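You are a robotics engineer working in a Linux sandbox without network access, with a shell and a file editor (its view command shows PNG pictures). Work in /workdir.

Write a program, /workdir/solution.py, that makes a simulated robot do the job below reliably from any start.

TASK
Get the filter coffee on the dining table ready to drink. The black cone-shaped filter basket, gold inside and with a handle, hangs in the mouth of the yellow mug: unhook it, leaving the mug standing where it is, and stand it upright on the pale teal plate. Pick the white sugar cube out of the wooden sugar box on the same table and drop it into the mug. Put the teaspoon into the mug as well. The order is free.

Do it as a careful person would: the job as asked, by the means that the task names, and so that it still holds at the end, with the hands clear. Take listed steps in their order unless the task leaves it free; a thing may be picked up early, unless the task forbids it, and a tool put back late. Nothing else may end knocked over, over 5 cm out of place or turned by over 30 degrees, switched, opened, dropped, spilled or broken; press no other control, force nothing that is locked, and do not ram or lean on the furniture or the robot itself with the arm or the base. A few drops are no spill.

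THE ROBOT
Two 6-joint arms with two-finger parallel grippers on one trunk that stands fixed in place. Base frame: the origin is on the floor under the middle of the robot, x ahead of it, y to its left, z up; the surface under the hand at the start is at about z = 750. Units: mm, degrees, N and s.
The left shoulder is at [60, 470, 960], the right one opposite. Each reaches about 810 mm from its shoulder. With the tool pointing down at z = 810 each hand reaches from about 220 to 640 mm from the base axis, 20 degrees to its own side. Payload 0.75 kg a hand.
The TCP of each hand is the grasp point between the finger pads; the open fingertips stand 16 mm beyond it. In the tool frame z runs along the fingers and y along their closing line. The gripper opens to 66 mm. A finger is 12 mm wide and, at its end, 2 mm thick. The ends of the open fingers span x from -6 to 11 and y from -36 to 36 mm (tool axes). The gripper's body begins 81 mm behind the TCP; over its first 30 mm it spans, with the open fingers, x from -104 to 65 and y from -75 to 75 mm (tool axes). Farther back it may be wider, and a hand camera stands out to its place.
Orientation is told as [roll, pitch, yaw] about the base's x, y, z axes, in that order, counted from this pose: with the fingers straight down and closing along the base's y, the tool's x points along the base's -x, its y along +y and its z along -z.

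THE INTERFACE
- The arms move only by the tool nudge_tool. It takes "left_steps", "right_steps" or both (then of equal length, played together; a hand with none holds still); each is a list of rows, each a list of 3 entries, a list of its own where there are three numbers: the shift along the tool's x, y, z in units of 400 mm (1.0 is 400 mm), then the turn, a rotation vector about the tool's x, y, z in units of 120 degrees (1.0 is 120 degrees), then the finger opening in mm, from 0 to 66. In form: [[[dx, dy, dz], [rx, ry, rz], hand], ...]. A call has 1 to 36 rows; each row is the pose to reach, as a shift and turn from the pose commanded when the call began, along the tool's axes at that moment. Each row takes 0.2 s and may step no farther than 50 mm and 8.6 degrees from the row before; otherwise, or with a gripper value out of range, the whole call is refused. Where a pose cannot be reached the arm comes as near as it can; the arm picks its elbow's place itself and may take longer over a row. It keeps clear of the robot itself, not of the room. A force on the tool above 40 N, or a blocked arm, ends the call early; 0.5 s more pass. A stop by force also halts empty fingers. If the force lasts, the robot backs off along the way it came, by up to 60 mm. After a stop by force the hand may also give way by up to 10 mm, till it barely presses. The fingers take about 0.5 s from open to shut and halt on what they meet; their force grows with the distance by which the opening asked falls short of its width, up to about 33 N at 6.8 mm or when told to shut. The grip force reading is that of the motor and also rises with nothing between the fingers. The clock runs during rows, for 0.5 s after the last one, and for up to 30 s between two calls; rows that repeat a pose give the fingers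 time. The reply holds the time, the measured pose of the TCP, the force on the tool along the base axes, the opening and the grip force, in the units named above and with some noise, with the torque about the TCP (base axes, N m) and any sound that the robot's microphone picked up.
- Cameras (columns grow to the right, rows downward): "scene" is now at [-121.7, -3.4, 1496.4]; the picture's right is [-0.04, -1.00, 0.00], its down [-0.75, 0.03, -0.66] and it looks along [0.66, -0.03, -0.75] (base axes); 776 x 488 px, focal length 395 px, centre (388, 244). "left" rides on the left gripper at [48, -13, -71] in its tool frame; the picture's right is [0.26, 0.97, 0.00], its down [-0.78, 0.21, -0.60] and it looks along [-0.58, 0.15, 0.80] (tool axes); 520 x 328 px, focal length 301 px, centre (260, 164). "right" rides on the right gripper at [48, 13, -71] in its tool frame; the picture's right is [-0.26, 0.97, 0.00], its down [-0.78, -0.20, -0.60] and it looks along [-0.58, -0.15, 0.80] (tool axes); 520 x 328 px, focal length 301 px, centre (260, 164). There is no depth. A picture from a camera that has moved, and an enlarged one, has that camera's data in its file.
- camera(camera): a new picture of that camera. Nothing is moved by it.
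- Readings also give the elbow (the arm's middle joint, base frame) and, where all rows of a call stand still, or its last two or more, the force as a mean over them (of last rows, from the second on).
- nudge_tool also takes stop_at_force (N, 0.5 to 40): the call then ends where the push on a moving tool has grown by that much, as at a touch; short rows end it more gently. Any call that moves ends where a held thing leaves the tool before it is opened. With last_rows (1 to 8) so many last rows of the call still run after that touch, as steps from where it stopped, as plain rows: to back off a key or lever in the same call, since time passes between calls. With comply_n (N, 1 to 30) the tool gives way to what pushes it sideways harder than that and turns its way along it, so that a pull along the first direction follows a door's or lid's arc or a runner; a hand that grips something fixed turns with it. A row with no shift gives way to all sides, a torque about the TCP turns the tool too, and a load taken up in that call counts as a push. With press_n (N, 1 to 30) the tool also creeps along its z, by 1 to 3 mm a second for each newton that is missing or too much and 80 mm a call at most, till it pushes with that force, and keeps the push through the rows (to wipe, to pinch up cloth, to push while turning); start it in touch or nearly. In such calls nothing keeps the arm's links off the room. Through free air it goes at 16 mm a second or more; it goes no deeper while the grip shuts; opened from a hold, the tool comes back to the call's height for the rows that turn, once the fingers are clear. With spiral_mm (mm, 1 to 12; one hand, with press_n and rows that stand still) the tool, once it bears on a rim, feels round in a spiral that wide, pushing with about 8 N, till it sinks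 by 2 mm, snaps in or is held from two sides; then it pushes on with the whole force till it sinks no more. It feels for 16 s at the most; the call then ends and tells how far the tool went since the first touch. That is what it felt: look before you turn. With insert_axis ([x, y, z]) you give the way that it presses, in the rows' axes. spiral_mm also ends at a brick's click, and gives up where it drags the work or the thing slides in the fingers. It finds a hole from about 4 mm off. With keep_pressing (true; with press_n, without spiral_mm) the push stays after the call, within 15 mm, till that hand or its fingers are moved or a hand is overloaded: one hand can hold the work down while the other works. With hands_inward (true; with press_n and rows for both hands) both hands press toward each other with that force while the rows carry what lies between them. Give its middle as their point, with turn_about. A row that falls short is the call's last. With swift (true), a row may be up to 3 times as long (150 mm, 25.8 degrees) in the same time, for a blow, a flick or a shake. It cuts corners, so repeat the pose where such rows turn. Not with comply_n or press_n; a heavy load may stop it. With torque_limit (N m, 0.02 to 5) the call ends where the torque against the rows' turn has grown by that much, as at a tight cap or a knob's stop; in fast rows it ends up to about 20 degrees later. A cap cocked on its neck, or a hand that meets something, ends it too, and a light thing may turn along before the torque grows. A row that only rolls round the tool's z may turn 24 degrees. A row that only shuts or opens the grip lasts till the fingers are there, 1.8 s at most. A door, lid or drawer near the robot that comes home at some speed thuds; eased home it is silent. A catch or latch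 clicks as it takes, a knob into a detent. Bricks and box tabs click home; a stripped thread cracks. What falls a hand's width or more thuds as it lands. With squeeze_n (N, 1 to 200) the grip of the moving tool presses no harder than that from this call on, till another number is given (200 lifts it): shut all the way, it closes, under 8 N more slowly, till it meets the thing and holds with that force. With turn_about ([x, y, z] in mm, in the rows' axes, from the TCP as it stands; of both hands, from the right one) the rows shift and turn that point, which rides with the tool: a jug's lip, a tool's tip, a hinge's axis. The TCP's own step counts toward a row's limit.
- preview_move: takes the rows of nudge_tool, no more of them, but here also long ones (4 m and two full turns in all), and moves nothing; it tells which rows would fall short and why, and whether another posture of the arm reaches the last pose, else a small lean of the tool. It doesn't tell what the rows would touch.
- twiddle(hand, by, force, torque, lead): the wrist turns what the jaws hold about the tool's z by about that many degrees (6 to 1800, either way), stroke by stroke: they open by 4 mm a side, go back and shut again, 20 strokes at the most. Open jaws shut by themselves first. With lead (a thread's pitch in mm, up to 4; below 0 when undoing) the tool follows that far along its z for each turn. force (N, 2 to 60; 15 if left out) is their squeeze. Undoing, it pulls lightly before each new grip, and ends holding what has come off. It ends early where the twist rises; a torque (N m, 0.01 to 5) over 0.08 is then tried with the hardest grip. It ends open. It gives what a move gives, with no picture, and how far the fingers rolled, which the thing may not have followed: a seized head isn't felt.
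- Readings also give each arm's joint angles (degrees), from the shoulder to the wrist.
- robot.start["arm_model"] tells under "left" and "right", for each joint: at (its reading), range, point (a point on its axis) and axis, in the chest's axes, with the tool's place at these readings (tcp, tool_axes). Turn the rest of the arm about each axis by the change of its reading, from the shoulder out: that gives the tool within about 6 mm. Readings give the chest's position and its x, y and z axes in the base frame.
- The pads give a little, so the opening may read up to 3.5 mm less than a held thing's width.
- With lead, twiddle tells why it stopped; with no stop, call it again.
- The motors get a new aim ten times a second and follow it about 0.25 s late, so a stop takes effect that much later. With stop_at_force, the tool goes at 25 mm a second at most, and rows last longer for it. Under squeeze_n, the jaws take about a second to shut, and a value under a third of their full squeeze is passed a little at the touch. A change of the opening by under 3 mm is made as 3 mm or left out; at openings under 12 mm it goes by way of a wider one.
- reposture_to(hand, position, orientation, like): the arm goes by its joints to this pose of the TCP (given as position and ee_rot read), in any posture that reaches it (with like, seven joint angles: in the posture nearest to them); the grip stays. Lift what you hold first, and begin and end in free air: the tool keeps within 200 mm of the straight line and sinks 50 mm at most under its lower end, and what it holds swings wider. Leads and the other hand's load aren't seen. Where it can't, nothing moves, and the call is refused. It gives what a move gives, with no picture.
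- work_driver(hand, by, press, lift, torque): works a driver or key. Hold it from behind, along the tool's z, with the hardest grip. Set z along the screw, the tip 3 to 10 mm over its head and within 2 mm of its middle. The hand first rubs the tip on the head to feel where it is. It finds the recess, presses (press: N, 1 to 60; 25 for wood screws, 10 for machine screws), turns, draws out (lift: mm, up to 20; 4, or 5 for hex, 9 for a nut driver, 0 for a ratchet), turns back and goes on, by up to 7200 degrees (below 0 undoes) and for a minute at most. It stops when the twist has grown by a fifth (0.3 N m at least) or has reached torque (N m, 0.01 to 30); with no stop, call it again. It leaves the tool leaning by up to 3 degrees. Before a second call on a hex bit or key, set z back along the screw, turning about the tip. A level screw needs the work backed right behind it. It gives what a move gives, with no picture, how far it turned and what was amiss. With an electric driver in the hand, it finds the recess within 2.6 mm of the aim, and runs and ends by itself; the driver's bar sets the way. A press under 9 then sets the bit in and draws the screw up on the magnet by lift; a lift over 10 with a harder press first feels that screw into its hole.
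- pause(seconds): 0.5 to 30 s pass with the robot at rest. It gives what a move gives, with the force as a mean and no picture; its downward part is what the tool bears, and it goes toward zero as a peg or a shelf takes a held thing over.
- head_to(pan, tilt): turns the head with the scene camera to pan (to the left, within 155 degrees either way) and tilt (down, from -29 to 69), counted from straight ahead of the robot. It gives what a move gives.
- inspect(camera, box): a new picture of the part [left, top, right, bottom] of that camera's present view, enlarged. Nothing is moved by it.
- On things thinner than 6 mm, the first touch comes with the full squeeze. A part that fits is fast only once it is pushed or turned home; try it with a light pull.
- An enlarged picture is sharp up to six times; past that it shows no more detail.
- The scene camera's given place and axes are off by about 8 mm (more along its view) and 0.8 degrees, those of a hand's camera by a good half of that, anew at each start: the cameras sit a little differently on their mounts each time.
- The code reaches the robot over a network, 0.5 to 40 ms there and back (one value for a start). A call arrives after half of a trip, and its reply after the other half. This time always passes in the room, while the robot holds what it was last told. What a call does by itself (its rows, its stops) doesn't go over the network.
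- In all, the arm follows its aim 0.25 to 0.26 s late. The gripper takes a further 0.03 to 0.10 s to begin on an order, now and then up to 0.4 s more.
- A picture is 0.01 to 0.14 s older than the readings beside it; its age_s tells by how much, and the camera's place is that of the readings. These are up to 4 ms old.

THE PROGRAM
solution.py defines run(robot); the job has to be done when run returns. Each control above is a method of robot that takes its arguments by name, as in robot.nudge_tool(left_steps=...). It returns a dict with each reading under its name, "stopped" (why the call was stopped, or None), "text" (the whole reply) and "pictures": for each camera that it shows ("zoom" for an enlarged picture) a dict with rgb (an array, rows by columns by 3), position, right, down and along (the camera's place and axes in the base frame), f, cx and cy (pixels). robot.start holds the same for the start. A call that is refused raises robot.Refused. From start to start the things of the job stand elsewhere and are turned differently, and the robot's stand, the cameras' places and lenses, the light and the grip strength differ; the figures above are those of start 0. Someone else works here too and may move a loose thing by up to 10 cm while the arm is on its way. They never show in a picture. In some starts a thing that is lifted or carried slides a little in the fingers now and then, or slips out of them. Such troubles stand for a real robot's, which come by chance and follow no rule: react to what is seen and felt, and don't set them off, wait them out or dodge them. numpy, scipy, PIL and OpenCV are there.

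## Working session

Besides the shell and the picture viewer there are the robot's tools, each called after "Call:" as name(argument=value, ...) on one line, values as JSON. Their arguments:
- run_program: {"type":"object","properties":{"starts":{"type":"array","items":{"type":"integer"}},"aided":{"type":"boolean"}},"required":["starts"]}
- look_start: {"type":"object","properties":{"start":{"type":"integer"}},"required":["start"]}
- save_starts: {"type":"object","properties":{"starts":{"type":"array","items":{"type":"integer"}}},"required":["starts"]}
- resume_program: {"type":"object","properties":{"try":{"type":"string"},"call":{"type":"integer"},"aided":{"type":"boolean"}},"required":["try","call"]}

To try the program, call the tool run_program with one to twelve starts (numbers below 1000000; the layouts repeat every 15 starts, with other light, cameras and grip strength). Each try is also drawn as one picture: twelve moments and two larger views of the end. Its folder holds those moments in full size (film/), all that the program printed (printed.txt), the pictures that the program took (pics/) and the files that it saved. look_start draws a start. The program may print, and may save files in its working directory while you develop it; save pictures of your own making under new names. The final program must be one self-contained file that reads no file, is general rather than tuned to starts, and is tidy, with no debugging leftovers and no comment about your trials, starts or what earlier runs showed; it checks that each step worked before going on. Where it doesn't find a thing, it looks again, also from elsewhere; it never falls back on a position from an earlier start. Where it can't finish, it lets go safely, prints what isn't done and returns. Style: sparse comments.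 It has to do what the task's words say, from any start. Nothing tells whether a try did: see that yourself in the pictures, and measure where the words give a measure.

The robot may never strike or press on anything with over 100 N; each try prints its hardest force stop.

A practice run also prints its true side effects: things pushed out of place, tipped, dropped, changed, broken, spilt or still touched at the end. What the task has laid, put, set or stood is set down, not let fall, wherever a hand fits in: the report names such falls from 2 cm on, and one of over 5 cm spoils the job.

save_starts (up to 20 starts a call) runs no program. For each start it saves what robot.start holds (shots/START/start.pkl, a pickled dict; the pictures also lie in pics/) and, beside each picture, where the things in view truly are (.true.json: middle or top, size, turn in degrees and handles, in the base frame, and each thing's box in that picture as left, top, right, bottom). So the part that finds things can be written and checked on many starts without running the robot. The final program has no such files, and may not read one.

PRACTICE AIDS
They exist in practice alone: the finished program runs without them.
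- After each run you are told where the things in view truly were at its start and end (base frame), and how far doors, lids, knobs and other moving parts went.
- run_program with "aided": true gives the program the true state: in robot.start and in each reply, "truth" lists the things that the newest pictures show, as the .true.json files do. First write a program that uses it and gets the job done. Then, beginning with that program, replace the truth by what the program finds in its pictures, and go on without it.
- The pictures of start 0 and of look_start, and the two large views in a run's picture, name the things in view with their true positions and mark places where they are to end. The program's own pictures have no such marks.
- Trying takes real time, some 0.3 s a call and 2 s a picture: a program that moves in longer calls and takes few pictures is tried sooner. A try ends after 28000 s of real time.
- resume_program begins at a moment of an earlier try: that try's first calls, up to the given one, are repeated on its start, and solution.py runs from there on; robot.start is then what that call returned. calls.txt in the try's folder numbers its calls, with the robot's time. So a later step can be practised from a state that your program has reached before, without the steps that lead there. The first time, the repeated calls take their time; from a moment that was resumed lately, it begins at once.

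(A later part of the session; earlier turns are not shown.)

```bash
cd /workdir && cat w/p5_job.py; cat w/dev.py w/hack_cube.py
```

```text
def hand_shape(gap):
    """Points on the fingers, the camera and the gripper's body, from the middle of the fingertips."""
    depth = np.arange(0, 90, 7)
    thickness = np.minimum(2.3 + 0.42 * depth, 27)
    across, back = combinations((-4.5, 0, 5), (0, 6, 12))
    finger = np.r_[np.c_[across * (1 + back / 16), 0.1 * back, -back],
                   np.c_[np.interp(depth, (0, 52, 60, 70, 77), (5, 16, 24, 24, 16)), thickness, -depth],
                   np.c_[np.interp(depth, (0, 66, 77), (-4.5, -30, -24)), thickness, -depth]]
    body = np.r_[combinations((-24, 16), range(-75, 76, 15), (-90,)).T, combinations((38, 58), (-22, 0, 22), (-88,)).T,
                 combinations((-115, -70), (-25, 25), (-110, -145)).T]
    sides = np.repeat([0.5, -0.5, 0], [len(finger), len(finger), len(body)])
    return np.r_[finger, finger * [1, -1, 1], body] + np.multiply.outer(gap, np.outer(sides, LEFT))


class Hands:
    """Moves the arms among the things without touching them."""

    def __init__(self, world):
        self.world, self.arms = world, world.arms
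        self.loads = {arm: np.zeros((0, 3)) for arm in self.arms}

    def room(self, arm, tips, R, gap=None, ignore=()):
        """Least distance from the table and the things: of the hand with that gap, or of the hand as it is."""
        shape = hand_shape(arm.gap if gap is None else gap)
        if gap is None and arm.holding:
            shape = np.r_[shape, self.loads[arm]]
        points = tips[..., None, :] + shape @ R.swapaxes(-1, -2)
        over_table = points[..., 2] - TABLE + np.maximum(0, 30 - norm(shape * [1, 0, 1]))
        return np.minimum(over_table, self.world.clearance(points, ignore)).min(-1)

    def risk(self, arm, tips, R, gap, ignore=()):
        """Near 0 for poses with room to spare, over 1 for those out of reach or in collision."""
        return np.exp(-arm.slack(arm.solve(tips, R)) / 5) + np.exp(-self.room(arm, tips, R, gap, ignore) / 5)

    def travel(self, arm, tip, R):
        """Swings the joints to a pose, on an arc high enough to clear the things."""
        goal = arm.solve(tip, R)
        share = np.linspace(0, 1, 200)[:, None]
        for hump in range(0, 36, 5):
            path = arm.angles + share * (goal - arm.angles) + [0, hump, 0, 0, 0, 0] * np.sin(np.pi * share)
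            tips, axes = arm.pose(path)
            room = self.room(arm, tips[::4], axes[::4])
            if room.min() > min(40, room[0] - 2, room[-1] - 2):
                break
        pace = np.maximum(norm(np.diff(tips, axis=0)) / (28 if arm.holding else 38),
                          norm(turn_vector(axes[1:] @ axes[:-1].swapaxes(1, 2))) / 7).cumsum()
        phase = np.linspace(0, 2 * np.pi, int(1.2 * pace[-1]) + 3)[1:]
        marks = pace[-1] * (phase - 0.35 * np.sin(phase)) / (2 * np.pi)
        return arm.follow(path[np.searchsorted(pace[:-1], marks) + 1])

    def withdraw(self, arm):
        """Lifts the hand until it is clear of everything."""
        for _ in range(5):
            tip, R = arm.pose()
            if self.room(arm, tip, R) > 35 and tip[2] > TABLE + 90:
                break
            ways = np.array([UP, unit(UP - R[:, 2]), -R[:, 2]]) * 45
            within_reach = arm.slack(arm.solve(tip + ways, np.array([R] * 3))) > -3
            arm.shift(ways[within_reach.argmax() if within_reach.any() else 2])

    def park(self, arm):
        tip = np.array([330, 400 * arm.sign, 1080.0])
        for _ in range(2):
            self.withdraw(arm)
            if norm(arm.pose()[0] - tip) > 40:
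                self.travel(arm, tip, leaning(0, 0))

    def outlook(self, arm, spot, toward):
        """Cost and pose from which a hand's camera sees a spot, as nearly as it can from that direction."""
        seat = self.world.cameras[arm].seat
        ray = unit([14, 0, 12] - seat)

        def pose(values):
            yaw, tilt, roll, distance = values.T
            R = leaning(bearing(spot - arm.shoulder) + yaw, tilt) @ turn(UP, roll)
            return spot - R @ seat - distance[..., None] * (R @ ray), R

        def cost(values):
            tips, R = pose(values)
            return (np.exp(-arm.slack(arm.solve(tips, R)) / 8) + np.exp(3 - self.room(arm, tips, R, 66) / 15)
                    + (acos(R @ ray @ -unit(toward)) / 45)**2 + (values[:, 2] / 500)**2 + ((values[:, 3] - 290) / 200)**2)

        values, least = best_of(cost, (-70, -25, -180, 220), (70, 75, 180, 350), 1000)
        return least, *pose(values)

    def overlook(self, arm, spot, toward):
        cost, tip, R = self.outlook(arm, spot, toward)
        print("overlook", arm.side, cost, tip, arm.solve(tip, R))  # DEV
        arm.opening = 66.0
        return cost < 1.5 and self.travel(arm, tip, R)

    def orient(self, arm):
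        """Lets an arm find its errors by looking at things that the scene camera has found."""
        for thing in self.world.things[:4]:
            if thing.known:
                toward = UP + 0.6 * unit((arm.shoulder - thing.origin) * [1, 1, 0])
                if self.overlook(arm, thing.origin + UP * 20, toward) and self.world.survey(arm):
                    break
        self.park(arm)

    def peer(self, thing, spot, toward=UP):
        """Looks for a thing near a spot with the nearer hand's camera."""
        world, arm = self.world, min(self.arms, key=lambda arm: norm(arm.shoulder - spot))
        found = False
        if self.overlook(arm, spot, toward):
            world.survey(arm)
            found = world.see(world.hand_zoom(arm, spot[None], World.TILE), thing, [spot], World.TILE)
        self.park(arm)
        return found

    def seek(self, thing):
        """Looks for a thing with the scene camera and then from the hands."""
        world = self.world
        if thing is world.cube and world.find(world.box):
            floor = world.box.origin + UP * Box.FLOOR
            if world.check(thing, floor) or self.peer(thing, floor) or self.peer(thing, floor, UP + 0.3 * AHEAD):
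                return True
        spots = sorted(World.TILES, key=lambda spot: norm(spot - thing.origin))
        return world.find(thing) or any(self.peer(thing, spot) for spot in spots)

    def close_in(self, arm, thing, tip, R, gap, standoffs):
        """Comes in along the fingers, steering by the hand's camera; gives the pose to grasp at, or None."""
        origin, axes = thing.frame()
        planned, offset, grasp = (tip, R), (tip - origin) @ axes, axes.T @ R
        arm.opening = float(gap)
        if not self.travel(arm, tip + R @ [0.2, 0, -1] * standoffs[0], R):
            return None
        for standoff in standoffs[1:]:
            if not self.world.confirm(arm, thing):
                return None
            origin, axes = thing.frame()
            tip, R = origin + axes @ offset, axes @ grasp
            if norm(tip - planned[0]) > 12 or norm(turn_vector(R @ planned[1].T)) > 12:
                return None
            if not arm.steer(tip - standoff * R[:, 2], R, within=1.2 + standoff / 12):
                return None
        return tip, R

    def take(self, arm, thing, widths, lift):
        """Shuts the fingers and lifts, if what they meet is as wide as the thing; tells whether it is held."""
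        if not widths[0] < arm.grip(0) < widths[1]:
            arm.grip(widths[1] + 12)
            return False
        tip, R = arm.pose()
        self.loads[arm] = (thing.placed(thing.BODY[::3]) - tip) @ R
        thing.known = False
        return arm.shift(lift, step=9) and arm.holding

    def put_back(self, arm, tip, R):
        self.withdraw(arm)
        self.travel(arm, tip - 80 * R[:, 2], R)
        arm.steer(tip + UP * 8, R, within=3, step=10)
        arm.touch_down(tip, R, depth=12)

    def let_go(self, arm, gap, away=None):
        if arm.opening == 0:
            arm.grip(gap)
        if arm.pose()[0][2] < TABLE + 230:
            arm.shift(-65 * arm.pose()[1][:, 2] if away is None else away)
        self.park(arm)

    def abandon(self):
        """Sets down whatever is held where it is."""
        for arm in self.arms:
            with contextlib.suppress(arm.robot.Refused):
                tip, R = arm.pose()
                if arm.holding:
                    arm.touch_down(np.r_[tip[:2], TABLE], R, depth=0, step=6)
                self.let_go(arm, 40)


class Job:
    BASKET_GAP, SPOON_GAP = 44, 30
    SPOON_HOLD = 104  # from the end of the bowl to the fingers
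    TRIES = 5

    def __init__(self, robot):
        self.world = World(robot)
        self.hands, self.arms = Hands(self.world), self.world.arms
        self.undone = ["basket onto the plate", "sugar cube into the mug", "teaspoon into the mug"]

    @staticmethod
    def rim_pinches():
        """Ways to pinch the basket's wall, in its own frame: fingertips, tool axes and the fingers' slant."""
        tilt, side, azimuth = combinations(range(15, 56, 5), (-1, 1), range(0, 360, 10))
        outward, along = heading(azimuth), heading(azimuth + 90 * side)
        down = -UP * cos(Basket.SLOPE) - outward * sin(Basket.SLOPE)
        z = down * cos(tilt)[:, None] + along * sin(tilt)[:, None]
        x = down * sin(tilt)[:, None] - along * cos(tilt)[:, None]
        tips = outward * Basket.RIM + UP * Basket.HEIGHT + down * 10 + z * (11 / cos(tilt))[:, None]
        return tips, np.stack([x, np.cross(z, x), z], -1), tilt * side

    def pinch_risks(self, arm, origin, axes):
        tips, R, _ = self.rim_pinches()
        tips, R = origin + tips @ axes.T, axes @ R
        return tips, R, np.max([self.hands.risk(arm, tips + shift, R, self.BASKET_GAP, [self.world.basket])
                                for shift in (0, UP * 40, -85 * R[..., 2])], 0)

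    def carry_basket(self, arm, slant):
        """Carries the pinched basket to above the plate; gives the pose to set it down at, or None."""
        tips, axes, risks = self.pinch_risks(arm, self.world.plate.origin + UP * Plate.WELL, np.eye(3))
        tip, R = arm.pose()
        costs = risks + norm(turn_vector(axes @ R.T)) / 400 + 10 * (self.rim_pinches()[2] != slant)
        for rise, i in itertools.product((0, 35, 70, 105), np.argsort(costs)[:12]):
            up, over = (tip + UP * rise, R), (np.r_[tips[i][:2], max(tip[2] + rise, tips[i][2] + 30)], axes[i])
            way = line(up, over, 15)
            if costs[i] < 1.5 and arm.slack(arm.solve(*way)).min() > 0 and self.hands.room(arm, *way).min() > 12:
                return (tips[i], axes[i]) if arm.glide(up, over, (tips[i] + UP * 35, axes[i]), step=22) else None
        return None

    def stand_basket(self, arm, slant):
        plate = self.world.plate
        for _ in range(self.TRIES):
            aimed_at = plate.origin
            goal = arm.holding and self.carry_basket(arm, slant)
            if not goal:
                return False
            if not self.world.check(plate) or norm(plate.origin - aimed_at) < 12:
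                arm.steer(goal[0] + UP * 10, goal[1], within=4, step=8)
                return arm.touch_down(*goal, depth=20)
        return False

    def move_basket(self):
        basket, slants, plans = self.world.basket, self.rim_pinches()[2], []
        for arm in self.arms:
            tips, axes, risks = self.pinch_risks(arm, *basket.frame())
            at_plate = self.pinch_risks(arm, self.world.plate.origin + UP * Plate.WELL, np.eye(3))[2]
            risks = np.maximum(risks, [at_plate[slants == slant].min() for slant in slants])
            i = np.argmin(risks + abs(slants) / 150)
            plans.append((risks[i], arm, tips[i], axes[i], slants[i]))
        risk, arm, tip, R, slant = min(plans, key=lambda plan: plan[0])
        print("basket plan", arm.side, risk, slant, tip, arm.solve(tip, R))  # DEV
        if risk > 1:
            return
        home = self.hands.close_in(arm, basket, tip, R, self.BASKET_GAP, (85, 45, 0, 0))
        if home and not (self.hands.take(arm, basket, (1.2, 9), UP * 40) and self.stand_basket(arm, slant)):
            if arm.holding:
                self.hands.put_back(arm, *home)
        self.hands.let_go(arm, self.BASKET_GAP)

    def place_basket(self):
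        basket, plate = self.world.basket, self.world.plate
        for attempt in range(self.TRIES + 1):
            if not (self.hands.seek(basket) and self.hands.seek(plate)):
                return False
            off_middle = norm(basket.origin - plate.origin - UP * Plate.WELL)
            if off_middle < 22 and basket.frame()[1][2, 2] > cos(6):
                return True
            if attempt < self.TRIES and self.hands.seek(self.world.mug):
                self.move_basket()
        return False

    def into_mug(self, arm, plan):
        """Brings the load into the mouth of the mug, following the mug if it has moved."""
        world, hands, mug = self.world, self.hands, self.world.mug
        for _ in range(self.TRIES):
            hands.withdraw(arm)
            aimed_at = mug.origin
            risk, tip, R, above = plan()
            print("mug plan", arm.side, risk, tip, arm.solve(tip, R))  # DEV
            if risk > 1 or not (hands.travel(arm, above, R) and arm.holding):
                return False
            if not world.check(mug):
                hands.park(arm)
                if not world.find(mug) or norm(mug.origin - aimed_at) < 10 and not hands.travel(arm, above, R):
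                    return False
            shift = mug.origin - aimed_at
            if norm(shift) < 10:
                return (arm.steer(above + shift, R, within=5) and arm.holding
                        and arm.steer(tip + shift, R, within=4, step=10) and arm.holding)
        return False

    def drop_plan(self, arm):
        mug, risk = self.world.mug, self.hands.risk
        yaw, tilt = combinations(bearing(mug.origin - arm.shoulder) + np.arange(-40, 41, 10), range(10, 61, 5))
        R, tip = leaning(yaw, tilt), mug.origin + UP * (Mug.HEIGHT + 3)
        tips = np.tile(tip, (len(R), 1))
        risks = np.maximum(risk(arm, tips, R, 30, [mug]), risk(arm, tips + UP * 45, R, 30))
        i = np.argmin(risks + tilt / 300)
        return risks[i], tip, R[i], tip + UP * 45

    def cube_pinch(self, arm):
        """Cost, pose and gap of the pinch on the cube that best keeps off the walls round it."""
        world, (origin, axes) = self.world, self.world.cube.frame()
        top = origin + UP * Cube.HEIGHT

        def pinch(values):
            yaw, tilt, lean, gap, along, across, height = values.T
            R = turn(heading(yaw), lean) @ leaning(yaw, tilt)
            return origin + (turn(UP, yaw) @ values[..., 4:, None])[..., 0], R, gap

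        def cost(values):
            yaw, tilt, lean, _, along, across, height = values.T
            tips, R, gap = pinch(values)
            points = tips[:, None] + hand_shape(gap) @ R.swapaxes(1, 2)
            room = np.min([world.clearance(points), world.cube.distance(points), 3 * (points - origin)[..., 2] + 2], (0, 2))
            slack = np.minimum(*(arm.slack(arm.solve(tips - back * R[..., 2], R)) for back in (0, 100)))
            eyes = tips + R @ (world.cameras[arm].seat - [0, 0, 40])
            hidden = world.clearance(top + np.linspace(0.1, 0.6, 9)[:, None, None] * (eyes - top)).min(0) < 3
            unevenness = np.c_[wrap(yaw - bearing(axes[:, 0]), 90) / 45, lean / 45, (tilt - 15) / 120, along / 10,
                               across / 20, (height + Cube.HALF * sin(abs(lean)) - 4.5) / 9]
            return np.exp(-room / 3) + np.exp(-slack / 5) + 0.2 * hidden + norm(unevenness)**2

        values, least = min((best_of(cost, (yaw - 45, -35, -25, 21, -4, -5, 3), (yaw + 45, 55, 25, 34, 4, 5, 8), 800)
                             for yaw in bearing(axes[:, 0]) + np.arange(0, 360, 90)), key=lambda best: best[1])
        print("cube plan", arm.side, least, values)  # DEV
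        return least, *pinch(values)

    def move_cube(self):
        cube, plans = self.world.cube, []
        for arm in self.arms:
            cost, tip, R, gap = self.cube_pinch(arm)
            plans.append((max(cost, self.drop_plan(arm)[0]), arm, tip, R, gap))
        cost, arm, tip, R, gap = min(plans, key=lambda plan: plan[0])
        if cost > 2:
            return False
        home = self.hands.close_in(arm, cube, tip, R, gap, (95, 55, 22, 0))
        dropped = (home and self.hands.take(arm, cube, (8, 23), -70 * R[:, 2])
                   and self.into_mug(arm, lambda: self.drop_plan(arm)))
        if arm.holding and not dropped:
            self.hands.put_back(arm, *home)
        self.hands.let_go(arm, 30 if dropped else gap)
        return dropped

    def place_cube(self):
        world = self.world
        for _ in range(self.TRIES):
            if not (self.hands.seek(world.mug) and self.hands.seek(world.cube)):
                return False
            if self.move_cube() and not world.check(world.cube, world.mug.origin):
                return True
        return False

    def dip_plan(self, arm, to_bowl):
        """Best pose to let go of the spoon in the mug, given the spoon's direction in the tool's axes."""
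        mug = self.world.mug.origin
        yaw, tilt, roll = combinations(bearing(mug - arm.shoulder) + np.arange(-60, 61, 10), range(20, 81, 4),
                                       range(-180, 180, 15))
        R = leaning(yaw, tilt) @ turn(UP, roll)
        R = R[(R @ to_bowl)[:, 2] < -sin(66)]
        way = R @ to_bowl
        steep = -way[:, 2:]
        tips = mug + UP * 55 - way * (self.SPOON_HOLD - 27 / steep)
        above = tips - way * (Mug.HEIGHT - 3) / steep
        risks = np.max([self.hands.risk(arm, at, R, self.SPOON_GAP) for at in (tips - UP * 15, above, tips + UP * 35)], 0)
        i = np.argmin(risks + abs(acos(steep[:, 0]) - 14) / 100)
        return risks[i], tips[i], R[i], above[i]

    def move_spoon(self):
        spoon, hands, plans = self.world.spoon, self.hands, []
        origin, axes = spoon.frame()
        tip = origin - axes[:, 0] * (self.SPOON_HOLD - Spoon.LENGTH / 2) + UP * 2
        for arm, (flip, tilt) in itertools.product(self.arms, [(180, -28), (180, -16), (180, 0), (0, 36), (0, 20)]):
            R = leaning(bearing(axes[:, 0]) + flip, tilt)
            risk = max(hands.risk(arm, tip + shift, R, self.SPOON_GAP) for shift in (0, UP * 60, -90 * R[:, 2]))
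            if risk < 1:
                plans.append((max(risk, self.dip_plan(arm, axes[:, 0] @ R)[0]) + len(plans) / 20, arm, R))
                print("spoon plan", arm.side, risk, plans[-1][0], flip, tilt, arm.solve(tip, R))  # DEV
        if not plans:
            return
        _, arm, R = min(plans, key=lambda plan: plan[0])
        home = hands.close_in(arm, spoon, tip, R, self.SPOON_GAP, (90, 45, 18, 8))
        if home and arm.touch_down(*home, depth=12):
            to_bowl = spoon.frame()[1][:, 0] @ arm.pose()[1]
            dipped = hands.take(arm, spoon, (5, 16), UP * 70) and self.into_mug(arm, lambda: self.dip_plan(arm, to_bowl))
            if dipped:
                arm.touch_down(*arm.pose(), depth=15, step=3.5)
            elif arm.holding:
                hands.put_back(arm, *home)
        hands.let_go(arm, 36, UP * 50)

    def place_spoon(self):
        world = self.world
        for _ in range(self.TRIES):
            if not (self.hands.seek(world.spoon) and self.hands.seek(world.mug)):
                return False
            before = world.mouth()
            self.move_spoon()
            if not world.spoon.known and self.hands.seek(world.mug):
                change = abs(world.mouth() - before)
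                print("! mouth", [(change > k).sum() for k in (0.08, 0.12, 0.2)])  # DEV
                if (change > 0.12).sum() > 100:
                    return True
        return False

    def do(self):
        for arm in self.arms:
            self.hands.park(arm)
        self.world.face_table()
        for thing in self.world.things[:4]:
            self.world.find(thing)
        for arm in self.arms:
            self.hands.orient(arm)
        for step, name in zip((self.place_basket, self.place_cube, self.place_spoon), list(self.undone)):
            if step():
                self.undone.remove(name)
            elif step == self.place_basket and self.world.basket.origin[2] > TABLE + 50:
                break


def run(robot):
    job = Job(robot)
    try:
        job.do()
    except robot.Refused as refusal:
        print("Stopped by a refused call:", refusal)
        job.hands.abandon()
    print("Not done: " + ", ".join(job.undone) if job.undone else "Done.")


import pickle, time, traceback
np.set_printoptions(precision=1, suppress=True, linewidth=200)
class Log:
    def __init__(s,robot,verbose=True): s._r=robot; s.start=robot.start; s.Refused=robot.Refused; s.log=[('start',{},robot.start,None)]; s.v=verbose; s.truth=None; s.now={}; s._tag=None; s.see(robot.start)
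    def tag(s,t): s._tag=t
    def see(s,r):
        if r.get('truth'):
            old=s.truth or {}; s.truth=dict(old)
            for t in r['truth']:
                o=s.now.get(t['name']); s.truth[t['name']]=t
                if o and (np.abs(np.array(o['centre'])-t['centre']).max()>1.5 or abs(o['tilt']-t['tilt'])>1 or abs(o['yaw']-t['yaw'])>2): print('      *',t['name'],t['centre'],'yaw',t['yaw'],'tilt',t['tilt'],t['foot_top_z']); s.now[t['name']]=t
                elif not o: s.now[t['name']]=t
    def __getattr__(s,n):
        f=getattr(s._r,n)
        def g(**kw):
            r=f(**kw); s.log.append((n,kw,r,s._tag))
            if s.v and n=='nudge_tool':
                for side in('left','right'):
                    if side+'_steps' in kw:
                        R=Rotation.from_euler("xyz", r[side + "_ee_rot"], degrees=True).as_matrix() @ DOWNWARD
                        print('  #%d t%.1f'%(len(s.log)-1,r['time']),side[0],len(kw[side+'_steps']),r[side+'_position']+R@TIP,r[side+'_ee_rot'],'F',r[side+'_ft_force'],'gap',r[side+'_finger_gap'],sys._getframe(2).f_code.co_name,sys._getframe(3).f_code.co_name,sys._getframe(4).f_code.co_name)
            elif n in('camera','inspect'): print('  #%d'%(len(s.log)-1),n,kw['camera'],s._tag)
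            s._tag=None
            if 'time' in r:
                t=[x for x in r['text'].split('\n') if not x.startswith(('left_','right_','chest','head','time','stops so far','stopped in')) and 'joints allow' not in x]
                if t or r['stopped']: print('  #%d !!'%(len(s.log)-1),r['stopped'],t)
            s.see(r); return r
        return g
    def save(s):
        out=[]
        for n,kw,r,tag in s.log:
            r=dict(r)
            if r.get('pictures'): r['pictures']={k:{**p,'rgb':cv2.imencode('.png',p['rgb'])[1]} for k,p in r['pictures'].items()}
            out.append((n,kw,r,tag))
        pickle.dump(out,open('log.pkl','wb'))
import sys, builtins
_trace=[]
def print(*a):
    t=' '.join(str(x) for x in a); _trace.append(t)
    if t.startswith(('Done','Not done','cpu','!')) or '!!' in t: builtins.print(t[:230])
_see=World.see
def see(w,v,t,spots=(),reach=60):
    ok=_see(w,v,t,spots,reach); L=w.last; n=len(w.robot.log)-1
    s='%d %s %s %s sc %.2f seen %.2f bo %.2f sur %.0f'%(n,v.name,t.name,'ok' if ok else 'NO',L['score'],L['seen'],L['borne'],L['surprise'])
    print('     SEE',s,w.belief[t.name] if ok else L['place'],w.belief[v.name])
    im=(np.exp(v.logs)-25).round().clip(0,255).astype(np.uint8); place=w.belief[t.name] if ok else L['place']; o,R=t.frame(place)
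    for u in v.project(o+t.outline(v.camera()[0],place,2)[0]@R.T):
        if abs(u).max()<3000: cv2.circle(im,tuple(np.round(u*16).astype(int).tolist()),20,(255,0,0),-1,cv2.LINE_AA,4)
    _rows.append(dict(i=n,cam=v.name,thing=t.name,ok=ok,tag='wide' if len(spots) else 'near',**L,err='',s=s,im=cv2.imencode('.jpg',im)[1]))
    return ok
World.see=see; _rows=[]
_run=run
def run(robot):
    robot=Log(robot)
    try: _run(robot)
    except Exception: print('!'+traceback.format_exc()); raise
    finally: robot.save(); pickle.dump(_rows,open('rows.pkl','wb')); print('cpu',round(time.process_time())); open('trace.txt','w').write('\n'.join(_trace))

# practice only: the first cube grasp ends with the cube left somewhere else, to try the recovery
_into=Job.into_mug; _done=[]
def into_mug(self,arm,plan):
    if _done or abs(arm.gap-14.8)>2: return _into(self,arm,plan)
    _done.append(1); w=self.world; rng=np.random.default_rng(int(abs(w.robot.start['left_position'][0])*10)); k=MODE(rng)
    o,A=w.box.frame(); self.hands.withdraw(arm); R=arm.pose()[1]
    if k=='box': spot=o+A@[rng.uniform(-60,60),rng.uniform(-30,30),0]
    else: spot=(w.mug.origin+o)/2+[rng.uniform(-110,-60),rng.uniform(-60,-20),0]
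    R=leaning(bearing(spot-arm.shoulder),45)@turn(UP,rng.uniform(-20,20))
    self.hands.travel(arm,spot+UP*(95 if k=='box' else 130),R)
    if k!='box': arm.shift(-UP*60)
    print('! hack',k,spot); arm.grip(30); arm.opening=0.; arm.grip(0); return False
Job.into_mug=into_mug
MODE=lambda rng:['box','table'][int(rng.integers(2))]
```

View /workdir/w/a.png

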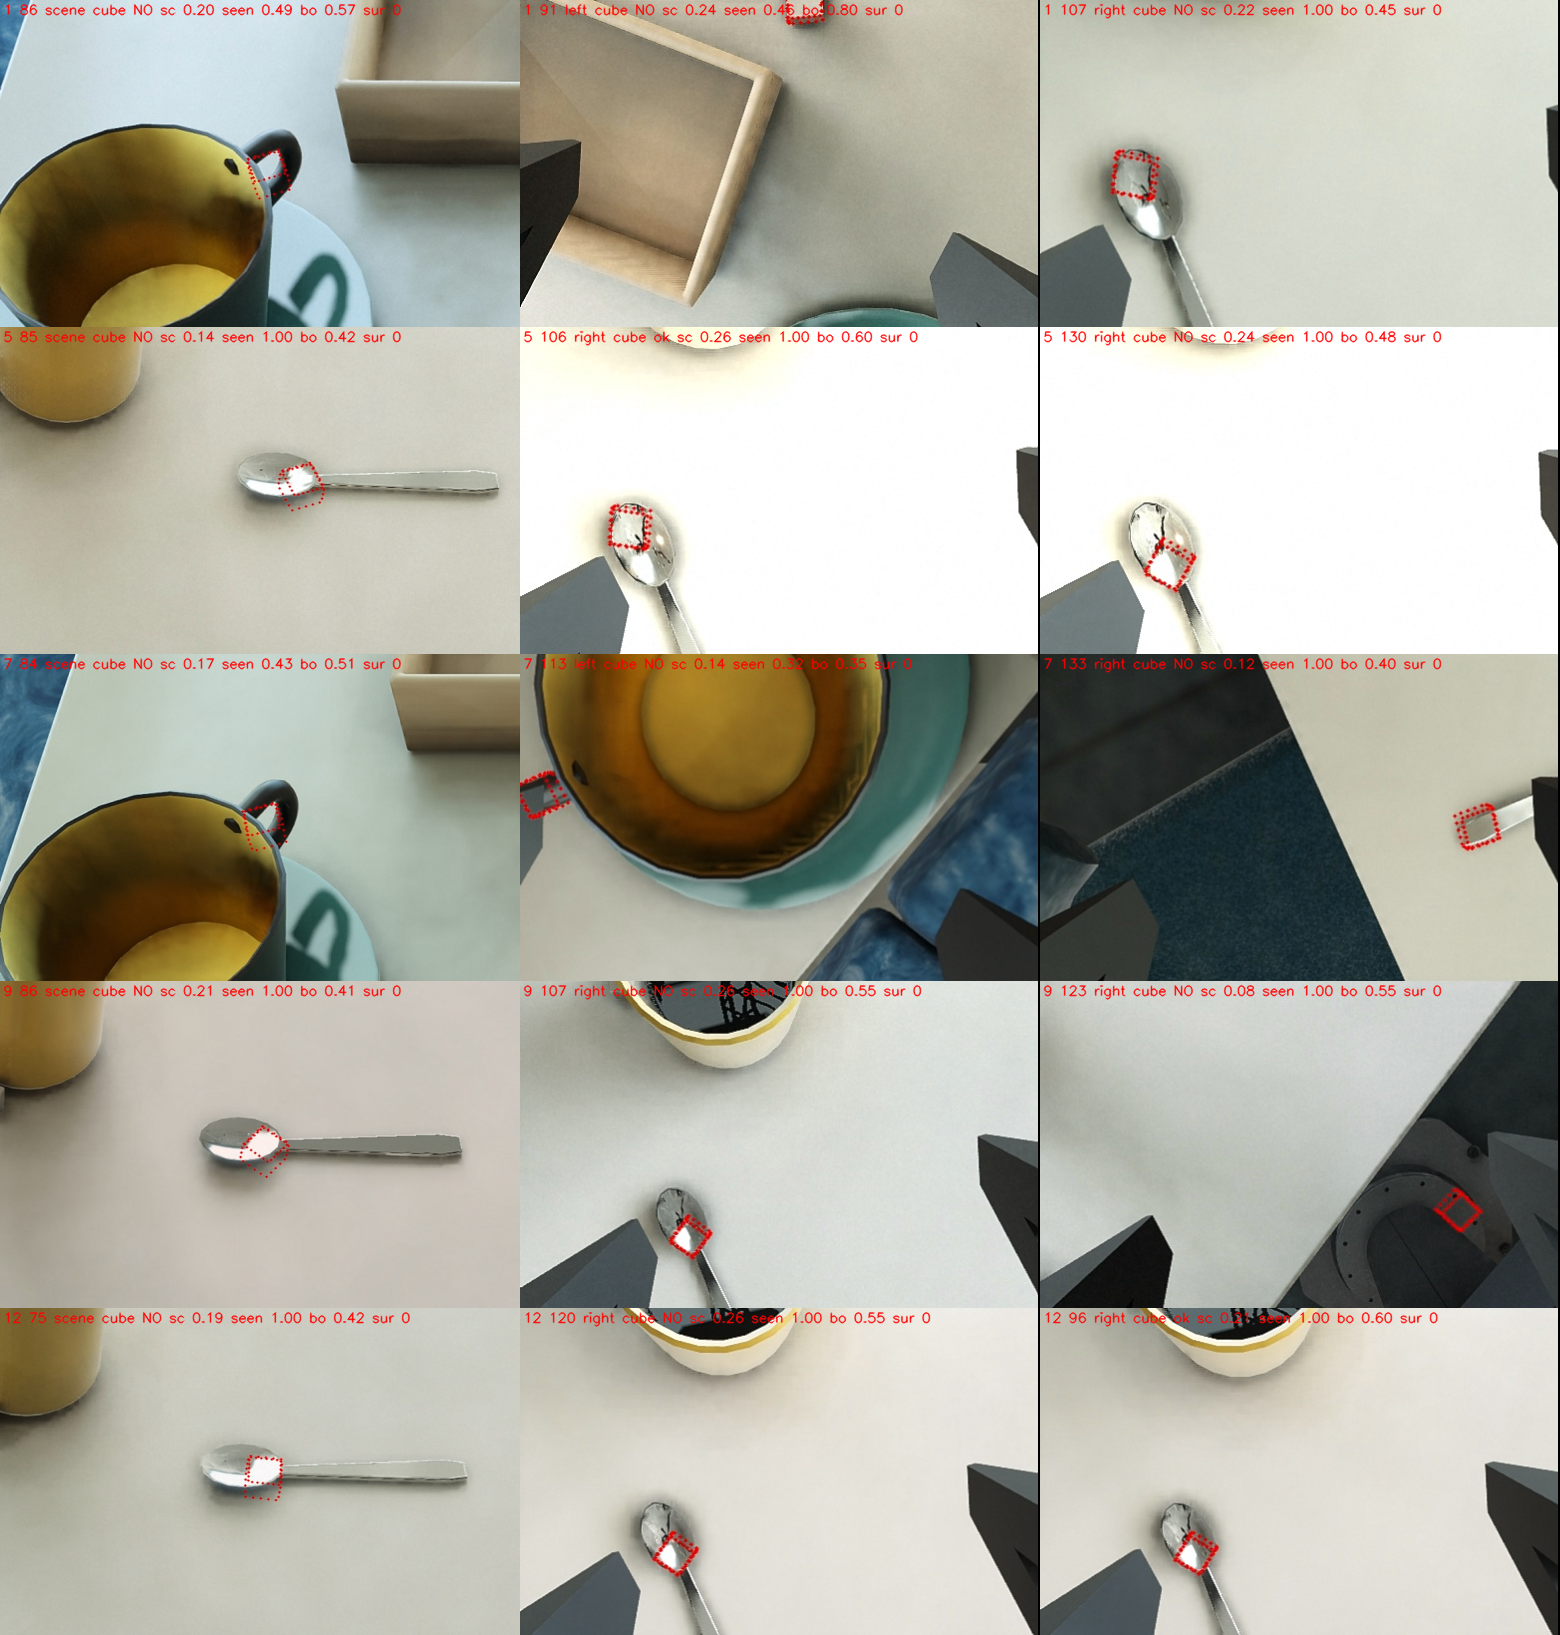

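```bash
cd /workdir && cat w/stat.py w/replay2.py w/ed.py w/logs.py; ls runs/012_start1; cat runs/012_start1/trace.txt | grep -v "^  #" | head -90
```

```text
import sys; sys.path.insert(0,'w')
from logs import *
np.set_printoptions(precision=2,suppress=True,linewidth=200)
rows=[]; G={}
for f in sorted(glob.glob('runs/'+sys.argv[1]+'/rows.pkl')):
    for r in pickle.load(open(f,'rb')): r['d']=f.split('start')[1].split('/')[0]; rows.append(r)
for r in rows: G.setdefault((r['thing'],'scene' if r['cam']=='scene' else 'hand',r['tag'],r['ok']),[]).append(r)
if len(sys.argv)==2:
  for k,v in sorted(G.items()):
    q=lambda f:np.percentile([r[f] for r in v],[0,10,50] if k[3] else [50,100])
    print(*k,len(v),'sc',q('score'),'seen',q('seen'),'bo',q('borne'),'sur',np.percentile([r['surprise'] for r in v],[50,90,100]).round())
else:
    L=[r for r in rows if eval(sys.argv[2],{},r)]; n=int(sys.argv[3]) if len(sys.argv)>3 else 12; print(len(L))
    L=[L[i] for i in np.unique(np.linspace(0,len(L)-1,n).astype(int))]
    sheet([cv2.imdecode(r['im'],1) for r in L],3 if len(L)<=9 else 4,'w/a.png',480 if len(L)<=9 else 420,[r['d']+' '+r['s'] for r in L])
# replays the looks of logged runs through the present see(); writes rows to w/rows/<run>/rows.pkl
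import sys,time,os; sys.path.insert(0,'w')
from logs import *
exec(open('solution.py').read()); import builtins
def print(*a): _trace.append(' '.join(str(x) for x in a))
for d in sorted(glob.glob('runs/'+sys.argv[1])):
    log=load(d); old=pickle.load(open(d+'/rows.pkl','rb')); _rows.clear(); _trace.clear()
    class Rb:
        start=log[0][2]; log=[]
        def head_to(**k): pass
        def camera(camera): return log[Rb.head+1][2]
    w=World(Rb); last=None
    for i,(n,kw,r,tag) in enumerate(log):
        Rb.log=log[:i+1]
        if n=='head_to': Rb.head=i; w.face_table()
        if n=='nudge_tool':
            for a in w.arms:
                if a.side+'_steps' in kw:
                    b=a.read[0]; a.note(r); w.belief.loosen(a.side,np.sqrt(norm(a.read[0]-b)/100)*np.repeat([.7,.08],3))
                    o=kw[a.side+'_steps'][-1][2]
                    if o==0 and a.opening!=0: last.known=False
                    a.opening=o
        for row in [x for x in old if x['i']==i]:
            p=list(r['pictures'].values())[0]; t=[t for t in w.things if t.name==row['thing']][0]
            if row['cam']=='scene': v=w.scene_view(p)
            else:
                c=w.cameras[w.arms[row['cam']=='right']]; last=t
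                if n=='camera': c.seat_by_fingers(p)
                v=c.view(p)
            if 'known' in row: t.known=t.known and row['known']
            if row['tag']=='wide': spot=row['place'][:3].copy(); spot[2]=756 if t is w.cube and spot[2]>753 else 750; w.see(v,t,[spot],80 if t is w.cube else 110)
            elif t.known: w.see(v,t)
    o='runs/rp_'+d[5:]; os.makedirs(o,exist_ok=True); pickle.dump(_rows,open(o+'/rows.pkl','wb')); open(o+'/trace.txt','w').write('\n'.join(_trace))
def sub(p,*pairs):
    s=open(p).read()
    for a,b in zip(pairs[::2],pairs[1::2]):
        assert s.count(a)==1,(p,a,s.count(a)); s=s.replace(a,b)
    open(p,'w').write(s)
def between(p,a,b,new):
    s=open(p).read(); i=s.index(a); j=s.index(b,i) if b else len(s); open(p,'w').write(s[:i]+new+s[j:])
import pickle,glob,cv2,numpy as np
def load(d):
    log=pickle.load(open(d+'/log.pkl','rb'))
    for n,kw,r,tag in log:
        for p in (r.get('pictures') or {}).values(): p['rgb']=cv2.imdecode(p['rgb'],1)
    return log
def sheet(ims,cols,name,w=480,labels=None):
    h=int(w*488/776); out=[]
    for k,i in enumerate(ims):
        s=min(w/i.shape[1],h/i.shape[0]); j=cv2.resize(i,None,fx=s,fy=s,interpolation=cv2.INTER_AREA if s<1 else cv2.INTER_CUBIC)[:h,:w]
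        t=np.zeros((h,w,3),np.uint8); t[:j.shape[0],:j.shape[1]]=j
        if labels: cv2.putText(t,str(labels[k]),(3,14),0,.45,(255,0,0),1,cv2.LINE_AA)
        out.append(t)
    while len(out)%cols: out.append(out[0]*0)
    cv2.imwrite(name,np.vstack([np.hstack(out[i:i+cols]) for i in range(0,len(out),cols)])[...,::-1])
calls.txt
film
film.png
log.pkl
pics
printed.txt
rows.pkl
solution.py
trace.txt
     SEE 6 scene basket ok sc 0.62 seen 1.00 bo 1.00 sur 0 [524.5 -38.1 841.8   0.    0.1   0. ] [-0.2  0.   1.7 -0.  -0.1  0. ]
     SEE 8 scene mug ok sc 0.16 seen 0.38 bo 1.00 sur 0 [527.3 -38.4 750.    0.    0.   -1.3] [-0.2  0.   1.1 -0.  -0.1  0. ]
     SEE 10 scene box ok sc 0.55 seen 1.00 bo 0.98 sur 0 [628.8 131.6 750.   -0.    0.1  -1.1] [-1.  -0.3 -0.5  0.2 -0.5 -0. ]
     SEE 12 scene plate ok sc 0.46 seen 1.00 bo 0.91 sur 0 [419.3 252.9 750.1   0.   -0.3  -1.1] [-0.4  0.2  0.5 -0.1 -0.3  0. ]
overlook left 0.07414843544613645 [ 456.3   52.  1041. ] [-38.   56.4 -56.9 -26.   61.4 -45.8]
     SEE 14 left basket ok sc 0.41 seen 0.78 bo 0.97 sur 4 [513.  -31.4 842.5  -0.    0.1   0. ] [ 1.3 -0.5  0.1 -0.1 -1.4 -0.2]
     SEE 14 left box ok sc 0.26 seen 0.51 bo 0.97 sur 1 [611.  137.3 749.8  -0.1   0.3  -0.7] [ 1.4 -0.4  0.6 -0.4 -0.9  1.4]
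overlook right 0.04361847861072288 [ 433.2 -103.3 1038.8] [ 42.6  57.9 -52.9   4.9  77.7 -10.9]
     SEE 17 right basket ok sc 0.49 seen 1.00 bo 0.90 sur 1 [512.9 -30.2 842.5   0.   -0.    0. ] [-0.2 -0.7  0.7  1.5  0.4  1. ]
     SEE 17 right box ok sc 0.23 seen 0.42 bo 0.97 sur 1 [611.3 138.7 749.8  -0.    0.3  -0.8] [ 0.2 -1.4  1.1  1.6  0.5 -0.5]
     SEE 19 scene basket ok sc 0.62 seen 1.00 bo 0.99 sur 0 [512.3 -29.5 842.6   0.   -0.    0. ] [-12.6   4.9   1.    0.1  -0.2   0.3]
     SEE 20 scene plate ok sc 0.45 seen 1.00 bo 0.94 sur 0 [405.2 262.2 750.1   0.1  -0.4  -0.7] [-11.8   5.    1.6   0.   -0.1   0.3]
     SEE 21 scene mug ok sc 0.16 seen 0.37 bo 1.00 sur -1 [517.1 -29.6 750.    0.    0.    3.7] [-11.8   5.    1.5   0.   -0.1   0.3]
basket plan left 0.041243157589906945 -25.0 [517.2  24.3 902.5] [-47.8  34.6 -42.1  13.1  58.4 -56.2]
     SEE 23 left basket ok sc 0.26 seen 0.44 bo 0.98 sur 0 [511.9 -29.4 842.5   0.1   0.1   0. ] [ 1.4  0.8  0.9 -0.5 -0.7  1.5]
     SEE 25 left basket ok sc 0.20 seen 0.39 bo 0.92 sur 0 [511.8 -29.5 842.5   0.1   0.1   0. ] [ 1.5  0.7  1.  -0.5 -0.7  1.5]
      * filter basket [525.0, -28.0, 883.0] yaw 1.0 tilt 2 [841.0, 925.0]
      * filter basket [524.0, -27.0, 915.0] yaw 1.0 tilt 1 [874.0, 957.0]
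      * filter basket [420.0, 254.0, 839.0] yaw -39.0 tilt 1 [797.0, 881.0]
     SEE 37 scene plate ok sc 0.28 seen 1.00 bo 0.78 sur 1 [405.8 262.5 750.1   0.1  -0.4  -0.9] [-11.9   4.9   1.8   0.1  -0.1   0.3]
      * filter basket [416.0, 252.0, 808.0] yaw -39.0 tilt 1 [767.0, 850.0]
      * filter basket [416.0, 254.0, 803.0] yaw -39.0 tilt 1 [762.0, 845.0]
      * filter basket [418.0, 253.0, 801.0] yaw -39.0 tilt 1 [760.0, 843.0]
      * filter basket [417.0, 254.0, 797.0] yaw -38.0 tilt 1 [755.0, 838.0]
      * filter basket [419.0, 253.0, 797.0] yaw -38.0 tilt 2 [755.0, 840.0]
      * filter basket [419.0, 252.0, 796.0] yaw -39.0 tilt 0 [756.0, 836.0]
     SEE 50 scene basket ok sc 0.49 seen 1.00 bo 0.90 sur 0 [414.1 261.4 755.5  -0.1   0.1   0. ] [-11.8   4.9   2.    0.1  -0.1   0.3]
     SEE 51 scene plate ok sc 0.27 seen 0.74 bo 0.92 sur 1 [405.2 262.6 750.2   0.   -0.5  -1. ] [-11.6   4.8   2.1   0.1  -0.1   0.3]
     SEE 52 scene mug ok sc 0.45 seen 1.00 bo 0.76 sur 1 [515.8 -29.2 750.   -0.   -0.1   4. ] [-11.    4.9   3.3   0.1  -0.    0.3]
     SEE 53 scene box ok sc 0.53 seen 1.00 bo 0.94 sur 1 [609.9 138.7 749.7  -0.1   0.4  -0.8] [-11.8   4.8   2.6   0.1  -0.1   0.3]
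     SEE 54 scene cube ok sc 0.55 seen 1.00 bo 0.90 sur 0 [596.4 139.5 755.7  -0.   -0.    1.3] [-11.9   4.8   2.7   0.1  -0.1   0.3]
cube plan left 0.1406816966938933 [-0.4 21.6 -0.  31.5  1.2 -0.2  5.7]
cube plan right 54.65054724142805 [271.3  11.6  -1.6  34.    0.    0.    4.3]
     SEE 56 left cube ok sc 0.55 seen 1.00 bo 0.96 sur 1 [595.7 139.8 755.7  -0.   -0.    1.2] [ 2.9  0.1  1.5 -0.6 -0.8  1.3]
     SEE 58 left cube ok sc 0.56 seen 1.00 bo 0.94 sur 0 [595.6 139.7 755.7  -0.1  -0.    1.1] [ 3.1  0.1  1.2 -0.6 -0.8  1.3]
     SEE 60 left cube ok sc 0.49 seen 1.00 bo 0.94 sur 0 [595.7 139.7 755.7  -0.1  -0.    1.2] [ 3.2  0.4  0.7 -0.6 -0.9  1.2]
      * sugar cube [566.0, 140.0, 825.0] yaw 0.0 tilt 0 [818.0, 831.0]
      * sugar cube [563.0, 141.0, 866.0] yaw 0.0 tilt 0 [860.0, 872.0]
      * sugar cube [485.0, 12.0, 877.0] yaw -35.0 tilt 24 [868.0, 887.0]
      * sugar cube [490.0, 7.0, 844.0] yaw -35.0 tilt 27 [834.0, 854.0]
      * yellow mug [529.0, -35.0, 796.0] yaw -1.0 tilt 0 [750.0, 842.0]
! hack table [491.5   7.9 749.9]
      * sugar cube [521.0, 53.0, 758.0] yaw -155.0 tilt 90 [750.0, 766.0]
     SEE 74 scene mug ok sc 0.45 seen 1.00 bo 0.80 sur 49 [519.8 -34.5 750.   -0.   -0.2  10.3] [-11.6   3.5   3.9   0.    0.    0.4]
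     SEE 75 scene box ok sc 0.54 seen 1.00 bo 0.95 sur -1 [608.9 138.9 749.7  -0.1   0.5  -0.6] [-12.    3.4   3.7   0.   -0.    0.4]
     SEE 76 scene cube NO sc 0.06 seen 1.00 bo 0.35 sur 0 [662.8 173.5 755.7  -0.    0.   -6. ] [-12.    3.4   3.7   0.   -0.    0.4]
overlook left 0.13413107120745393 [577.7 156.1 944.7] [ -30.4   44.6  -51.2   -2.6   60.2 -136.5]
     SEE 78 left box ok sc 0.31 seen 0.70 bo 0.99 sur 0 [608.8 138.8 749.7  -0.1   0.5  -0.6] [ 4.4  0.   1.1 -0.6 -1.   1.3]
     SEE 78 left plate ok sc 0.15 seen 0.31 bo 1.00 sur 2 [404.3 262.7 750.1   0.1  -0.4  -0.7] [ 3.8  0.1  1.2 -0.7 -1.   1. ]
     SEE 79 left cube NO sc 0.07 seen 1.00 bo 0.42 sur 0 [673.  175.8 755.7   0.    0.    1.2] [ 3.8  0.1  1.2 -0.7 -1.   1. ]
overlook left 0.3309704772996541 [598.2 174.2 937.4] [ -25.7   40.1  -44.6   -9.7   65.4 -142.7]
     SEE 82 left basket ok sc 0.11 seen 0.31 bo 0.60 sur 2 [413.4 261.8 755.3  -0.   -0.2   0. ] [ 3.8  0.1  1.3 -0.8 -0.9  1. ]
     SEE 82 left box ok sc 0.29 seen 0.65 bo 0.69 sur 5 [608.  138.3 749.8  -0.1   0.6  -0.9] [ 4.5  1.8  2.3 -0.9 -1.1  0.8]
     SEE 82 left plate ok sc 0.19 seen 0.34 bo 1.00 sur 5 [403.6 261.7 750.2   0.1  -0.4  -1. ] [ 5.4  1.9  2.6 -0.8 -1.1  1. ]
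     SEE 83 left cube NO sc 0.05 seen 1.00 bo 0.38 sur 0 [545.8 105.8 755.7  -0.    0.   -1.3] [ 5.4  1.9  2.6 -0.8 -1.1  1. ]
     SEE 86 scene cube NO sc 0.20 seen 0.49 bo 0.57 sur 0 [512.6 231.9 750.   -0.   -0.   22.7] [-11.6   4.    4.3   0.    0.    0.4]
     SEE 87 scene cube NO sc 0.16 seen 1.00 bo 0.45 sur 0 [ 434.9 -144.6  750.    -0.     0.1  -42.5] [-11.6   4.    4.3   0.    0.    0.4]
     SEE 88 scene cube NO sc 0.09 seen 1.00 bo 0.54 sur 0 [524.2  52.8 750.    0.    0.2  21. ] [-11.6   4.    4.3   0.    0.    0.4]
overlook left 0.10722918942266609 [504.  111.9 947.2] [ -37.7   48.7  -56.9   -3.9   64.  -131. ]
     SEE 90 left basket ok sc 0.23 seen 0.59 bo 0.68 sur 0 [414.2 262.2 754.7  -0.1  -0.4   0. ] [ 5.1  2.2  2.6 -0.9 -1.1  1. ]
     SEE 90 left box ok sc 0.34 seen 0.66 bo 1.00 sur 4 [609.2 138.6 749.8  -0.1   0.6  -0.7] [ 3.4  1.9  2.2 -0.8 -1.1  1.2]
     SEE 90 left plate ok sc 0.14 seen 0.36 bo 0.92 sur 1 [403.8 262.1 750.1   0.   -0.5  -1.2] [ 3.5  1.6  2.4 -0.9 -1.1  1.1]
     SEE 91 left cube NO sc 0.24 seen 0.46 bo 0.80 sur 0 [526.2  50.6 750.   -0.    0.   23.8] [ 3.5  1.6  2.4 -0.9 -1.1  1.1]
overlook left 0.3348580279896291 [649.  142.2 937.9] [ -28.7   37.   -44.4   -2.3   46.  -143.4]
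     SEE 94 left box ok sc 0.36 seen 0.72 bo 0.92 sur 2 [608.6 138.8 749.8  -0.1   0.6  -0.5] [ 5.   0.6  1.5 -0.8 -1.1  1. ]
     SEE 95 left cube NO sc 0.00 seen 0.24 bo 0.00 sur 0 [615.8  76.4 750.    0.   -0.   -5.8] [ 5.   0.6  1.5 -0.8 -1.1  1. ]
overlook left 0.04992749548183569 [510.9 296.5 945.9] [-27.6  47.5 -53.7  13.8  91.7  80.9]
     SEE 98 left basket ok sc 0.38 seen 0.72 bo 0.67 sur 2 [412.5 261.  755.   -0.2  -0.1   0. ] [ 3.9  1.6  0.5 -0.7 -1.3  1. ]
     SEE 98 left box ok sc 0.29 seen 0.58 bo 0.96 sur 1 [608.5 139.1 749.7  -0.1   0.6  -0.6] [ 3.9  1.1 -0.  -0.6 -1.2  1.1]
     SEE 98 left plate ok sc 0.40 seen 0.62 bo 0.96 sur 0 [403.3 261.7 750.2   0.   -0.5  -1. ] [ 3.9  1.4  0.1 -0.6 -1.2  1.1]
     SEE 99 left cube NO sc 0.05 seen 0.31 bo 0.13 sur 0 [581.  196.1 750.   -0.   -0.   -0.7] [ 3.9  1.4  0.1 -0.6 -1.2  1.1]
overlook left 0.1750457660467306 [672.7 313.8 935.4] [ -13.5   41.   -48.    -2.9   55.8 -139.9]
     SEE 102 left box ok sc 0.16 seen 0.35 bo 1.00 sur 2 [608.4 139.9 749.7  -0.1   0.6  -0.4] [ 2.7 -0.1  1.  -0.6 -1.2  0.9]
     SEE 103 left cube NO sc 0.04 seen 0.19 bo 0.06 sur 0 [671.4 193.1 750.    0.   -0.    2.6] [ 2.7 -0.1  1.  -0.6 -1.2  0.9]
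overlook right 0.11325619300828352 [ 498.7 -117.5  951.6] [ 38.1  49.6 -57.    2.4  64.5 128. ]
     SEE 107 right cube NO sc 0.22 seen 1.00 bo 0.45 sur 0 [ 438.1 -123.1  750.     0.2   -0.   -28.9] [ 0.6 -1.3  1.6  1.9  0.8 -1.1]
overlook right 0.36867605271327747 [ 645.4 -147.9  941.8] [ 28.8  37.7 -43.8   1.6  47.9 144.2]
     SEE 111 right cube NO sc 0.00 seen 0.00 bo 0.00 sur 0 [ 610.  -210.   750.     0.     0.   -38.4] [ 0.6 -1.3  1.6  1.9  0.8 -1.1]
overlook left 0.023376293863553294 [307.3  96.  937.2] [-63.9  53.3 -65.4  15.2  87.4  78.9]
     SEE 115 left cube NO sc 0.11 seen 1.00 bo 0.57 sur 0 [213.1 108.7 750.   -0.   -0.    6.4] [ 2.7 -0.1  1.  -0.6 -1.2  0.9]
overlook left 0.023212894170863196 [334.2 301.6 952.3] [-21.7  76.4 -96.  -14.3  81.3 -33.4]
     SEE 118 left basket ok sc 0.39 seen 0.70 bo 0.90 sur 0 [411.9 261.  755.   -0.1  -0.1   0. ] [ 2.6  0.7 -0.4 -0.6 -1.1  0.8]
     SEE 118 left plate ok sc 0.32 seen 0.62 bo 1.00 sur 1 [402.6 261.9 750.2   0.1  -0.4  -1. ] [ 2.7  0.6 -0.2 -0.8 -1.1  0.8]
     SEE 119 left cube NO sc 0.01 seen 0.30 bo 0.14 sur 0 [324.5 210.1 750.   -0.   -0.   29.9] [ 2.7  0.6 -0.2 -0.8 -1.1  0.8]
overlook right 0.01584833848827251 [308.  -95.2 942.9] [ 63.5  54.6 -65.8 -13.5  84.4 -78.9]
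     SEE 123 right cube NO sc 0.08 seen 1.00 bo 0.51 sur 0 [ 223.7 -107.4  750.     0.    -0.    -3.2] [ 0.6 -1.3  1.6  1.9  0.8 -1.1]
overlook right 0.023497780416911668 [ 511.8 -291.1  940.2] [ 27.9  47.7 -54.8 -13.   87.9 -78.8]
     SEE 126 right mug ok sc 0.18 seen 0.37 bo 0.91 sur 1 [519.5 -34.4 750.1  -0.   -0.2  12.3] [ 2.  -2.4 -0.7  1.8  0.8 -1. ]
     SEE 127 right cube NO sc 0.09 seen 1.00 bo 0.34 sur 0 [ 446.8 -238.3  750.     0.     0.     2.7] [ 2.  -2.4 -0.7  1.8  0.8 -1. ]
overlook right 0.19025463705259246 [ 667.1 -315.3  938.5] [ 14.4  42.1 -48.5   0.8  56.5 139.4]
```

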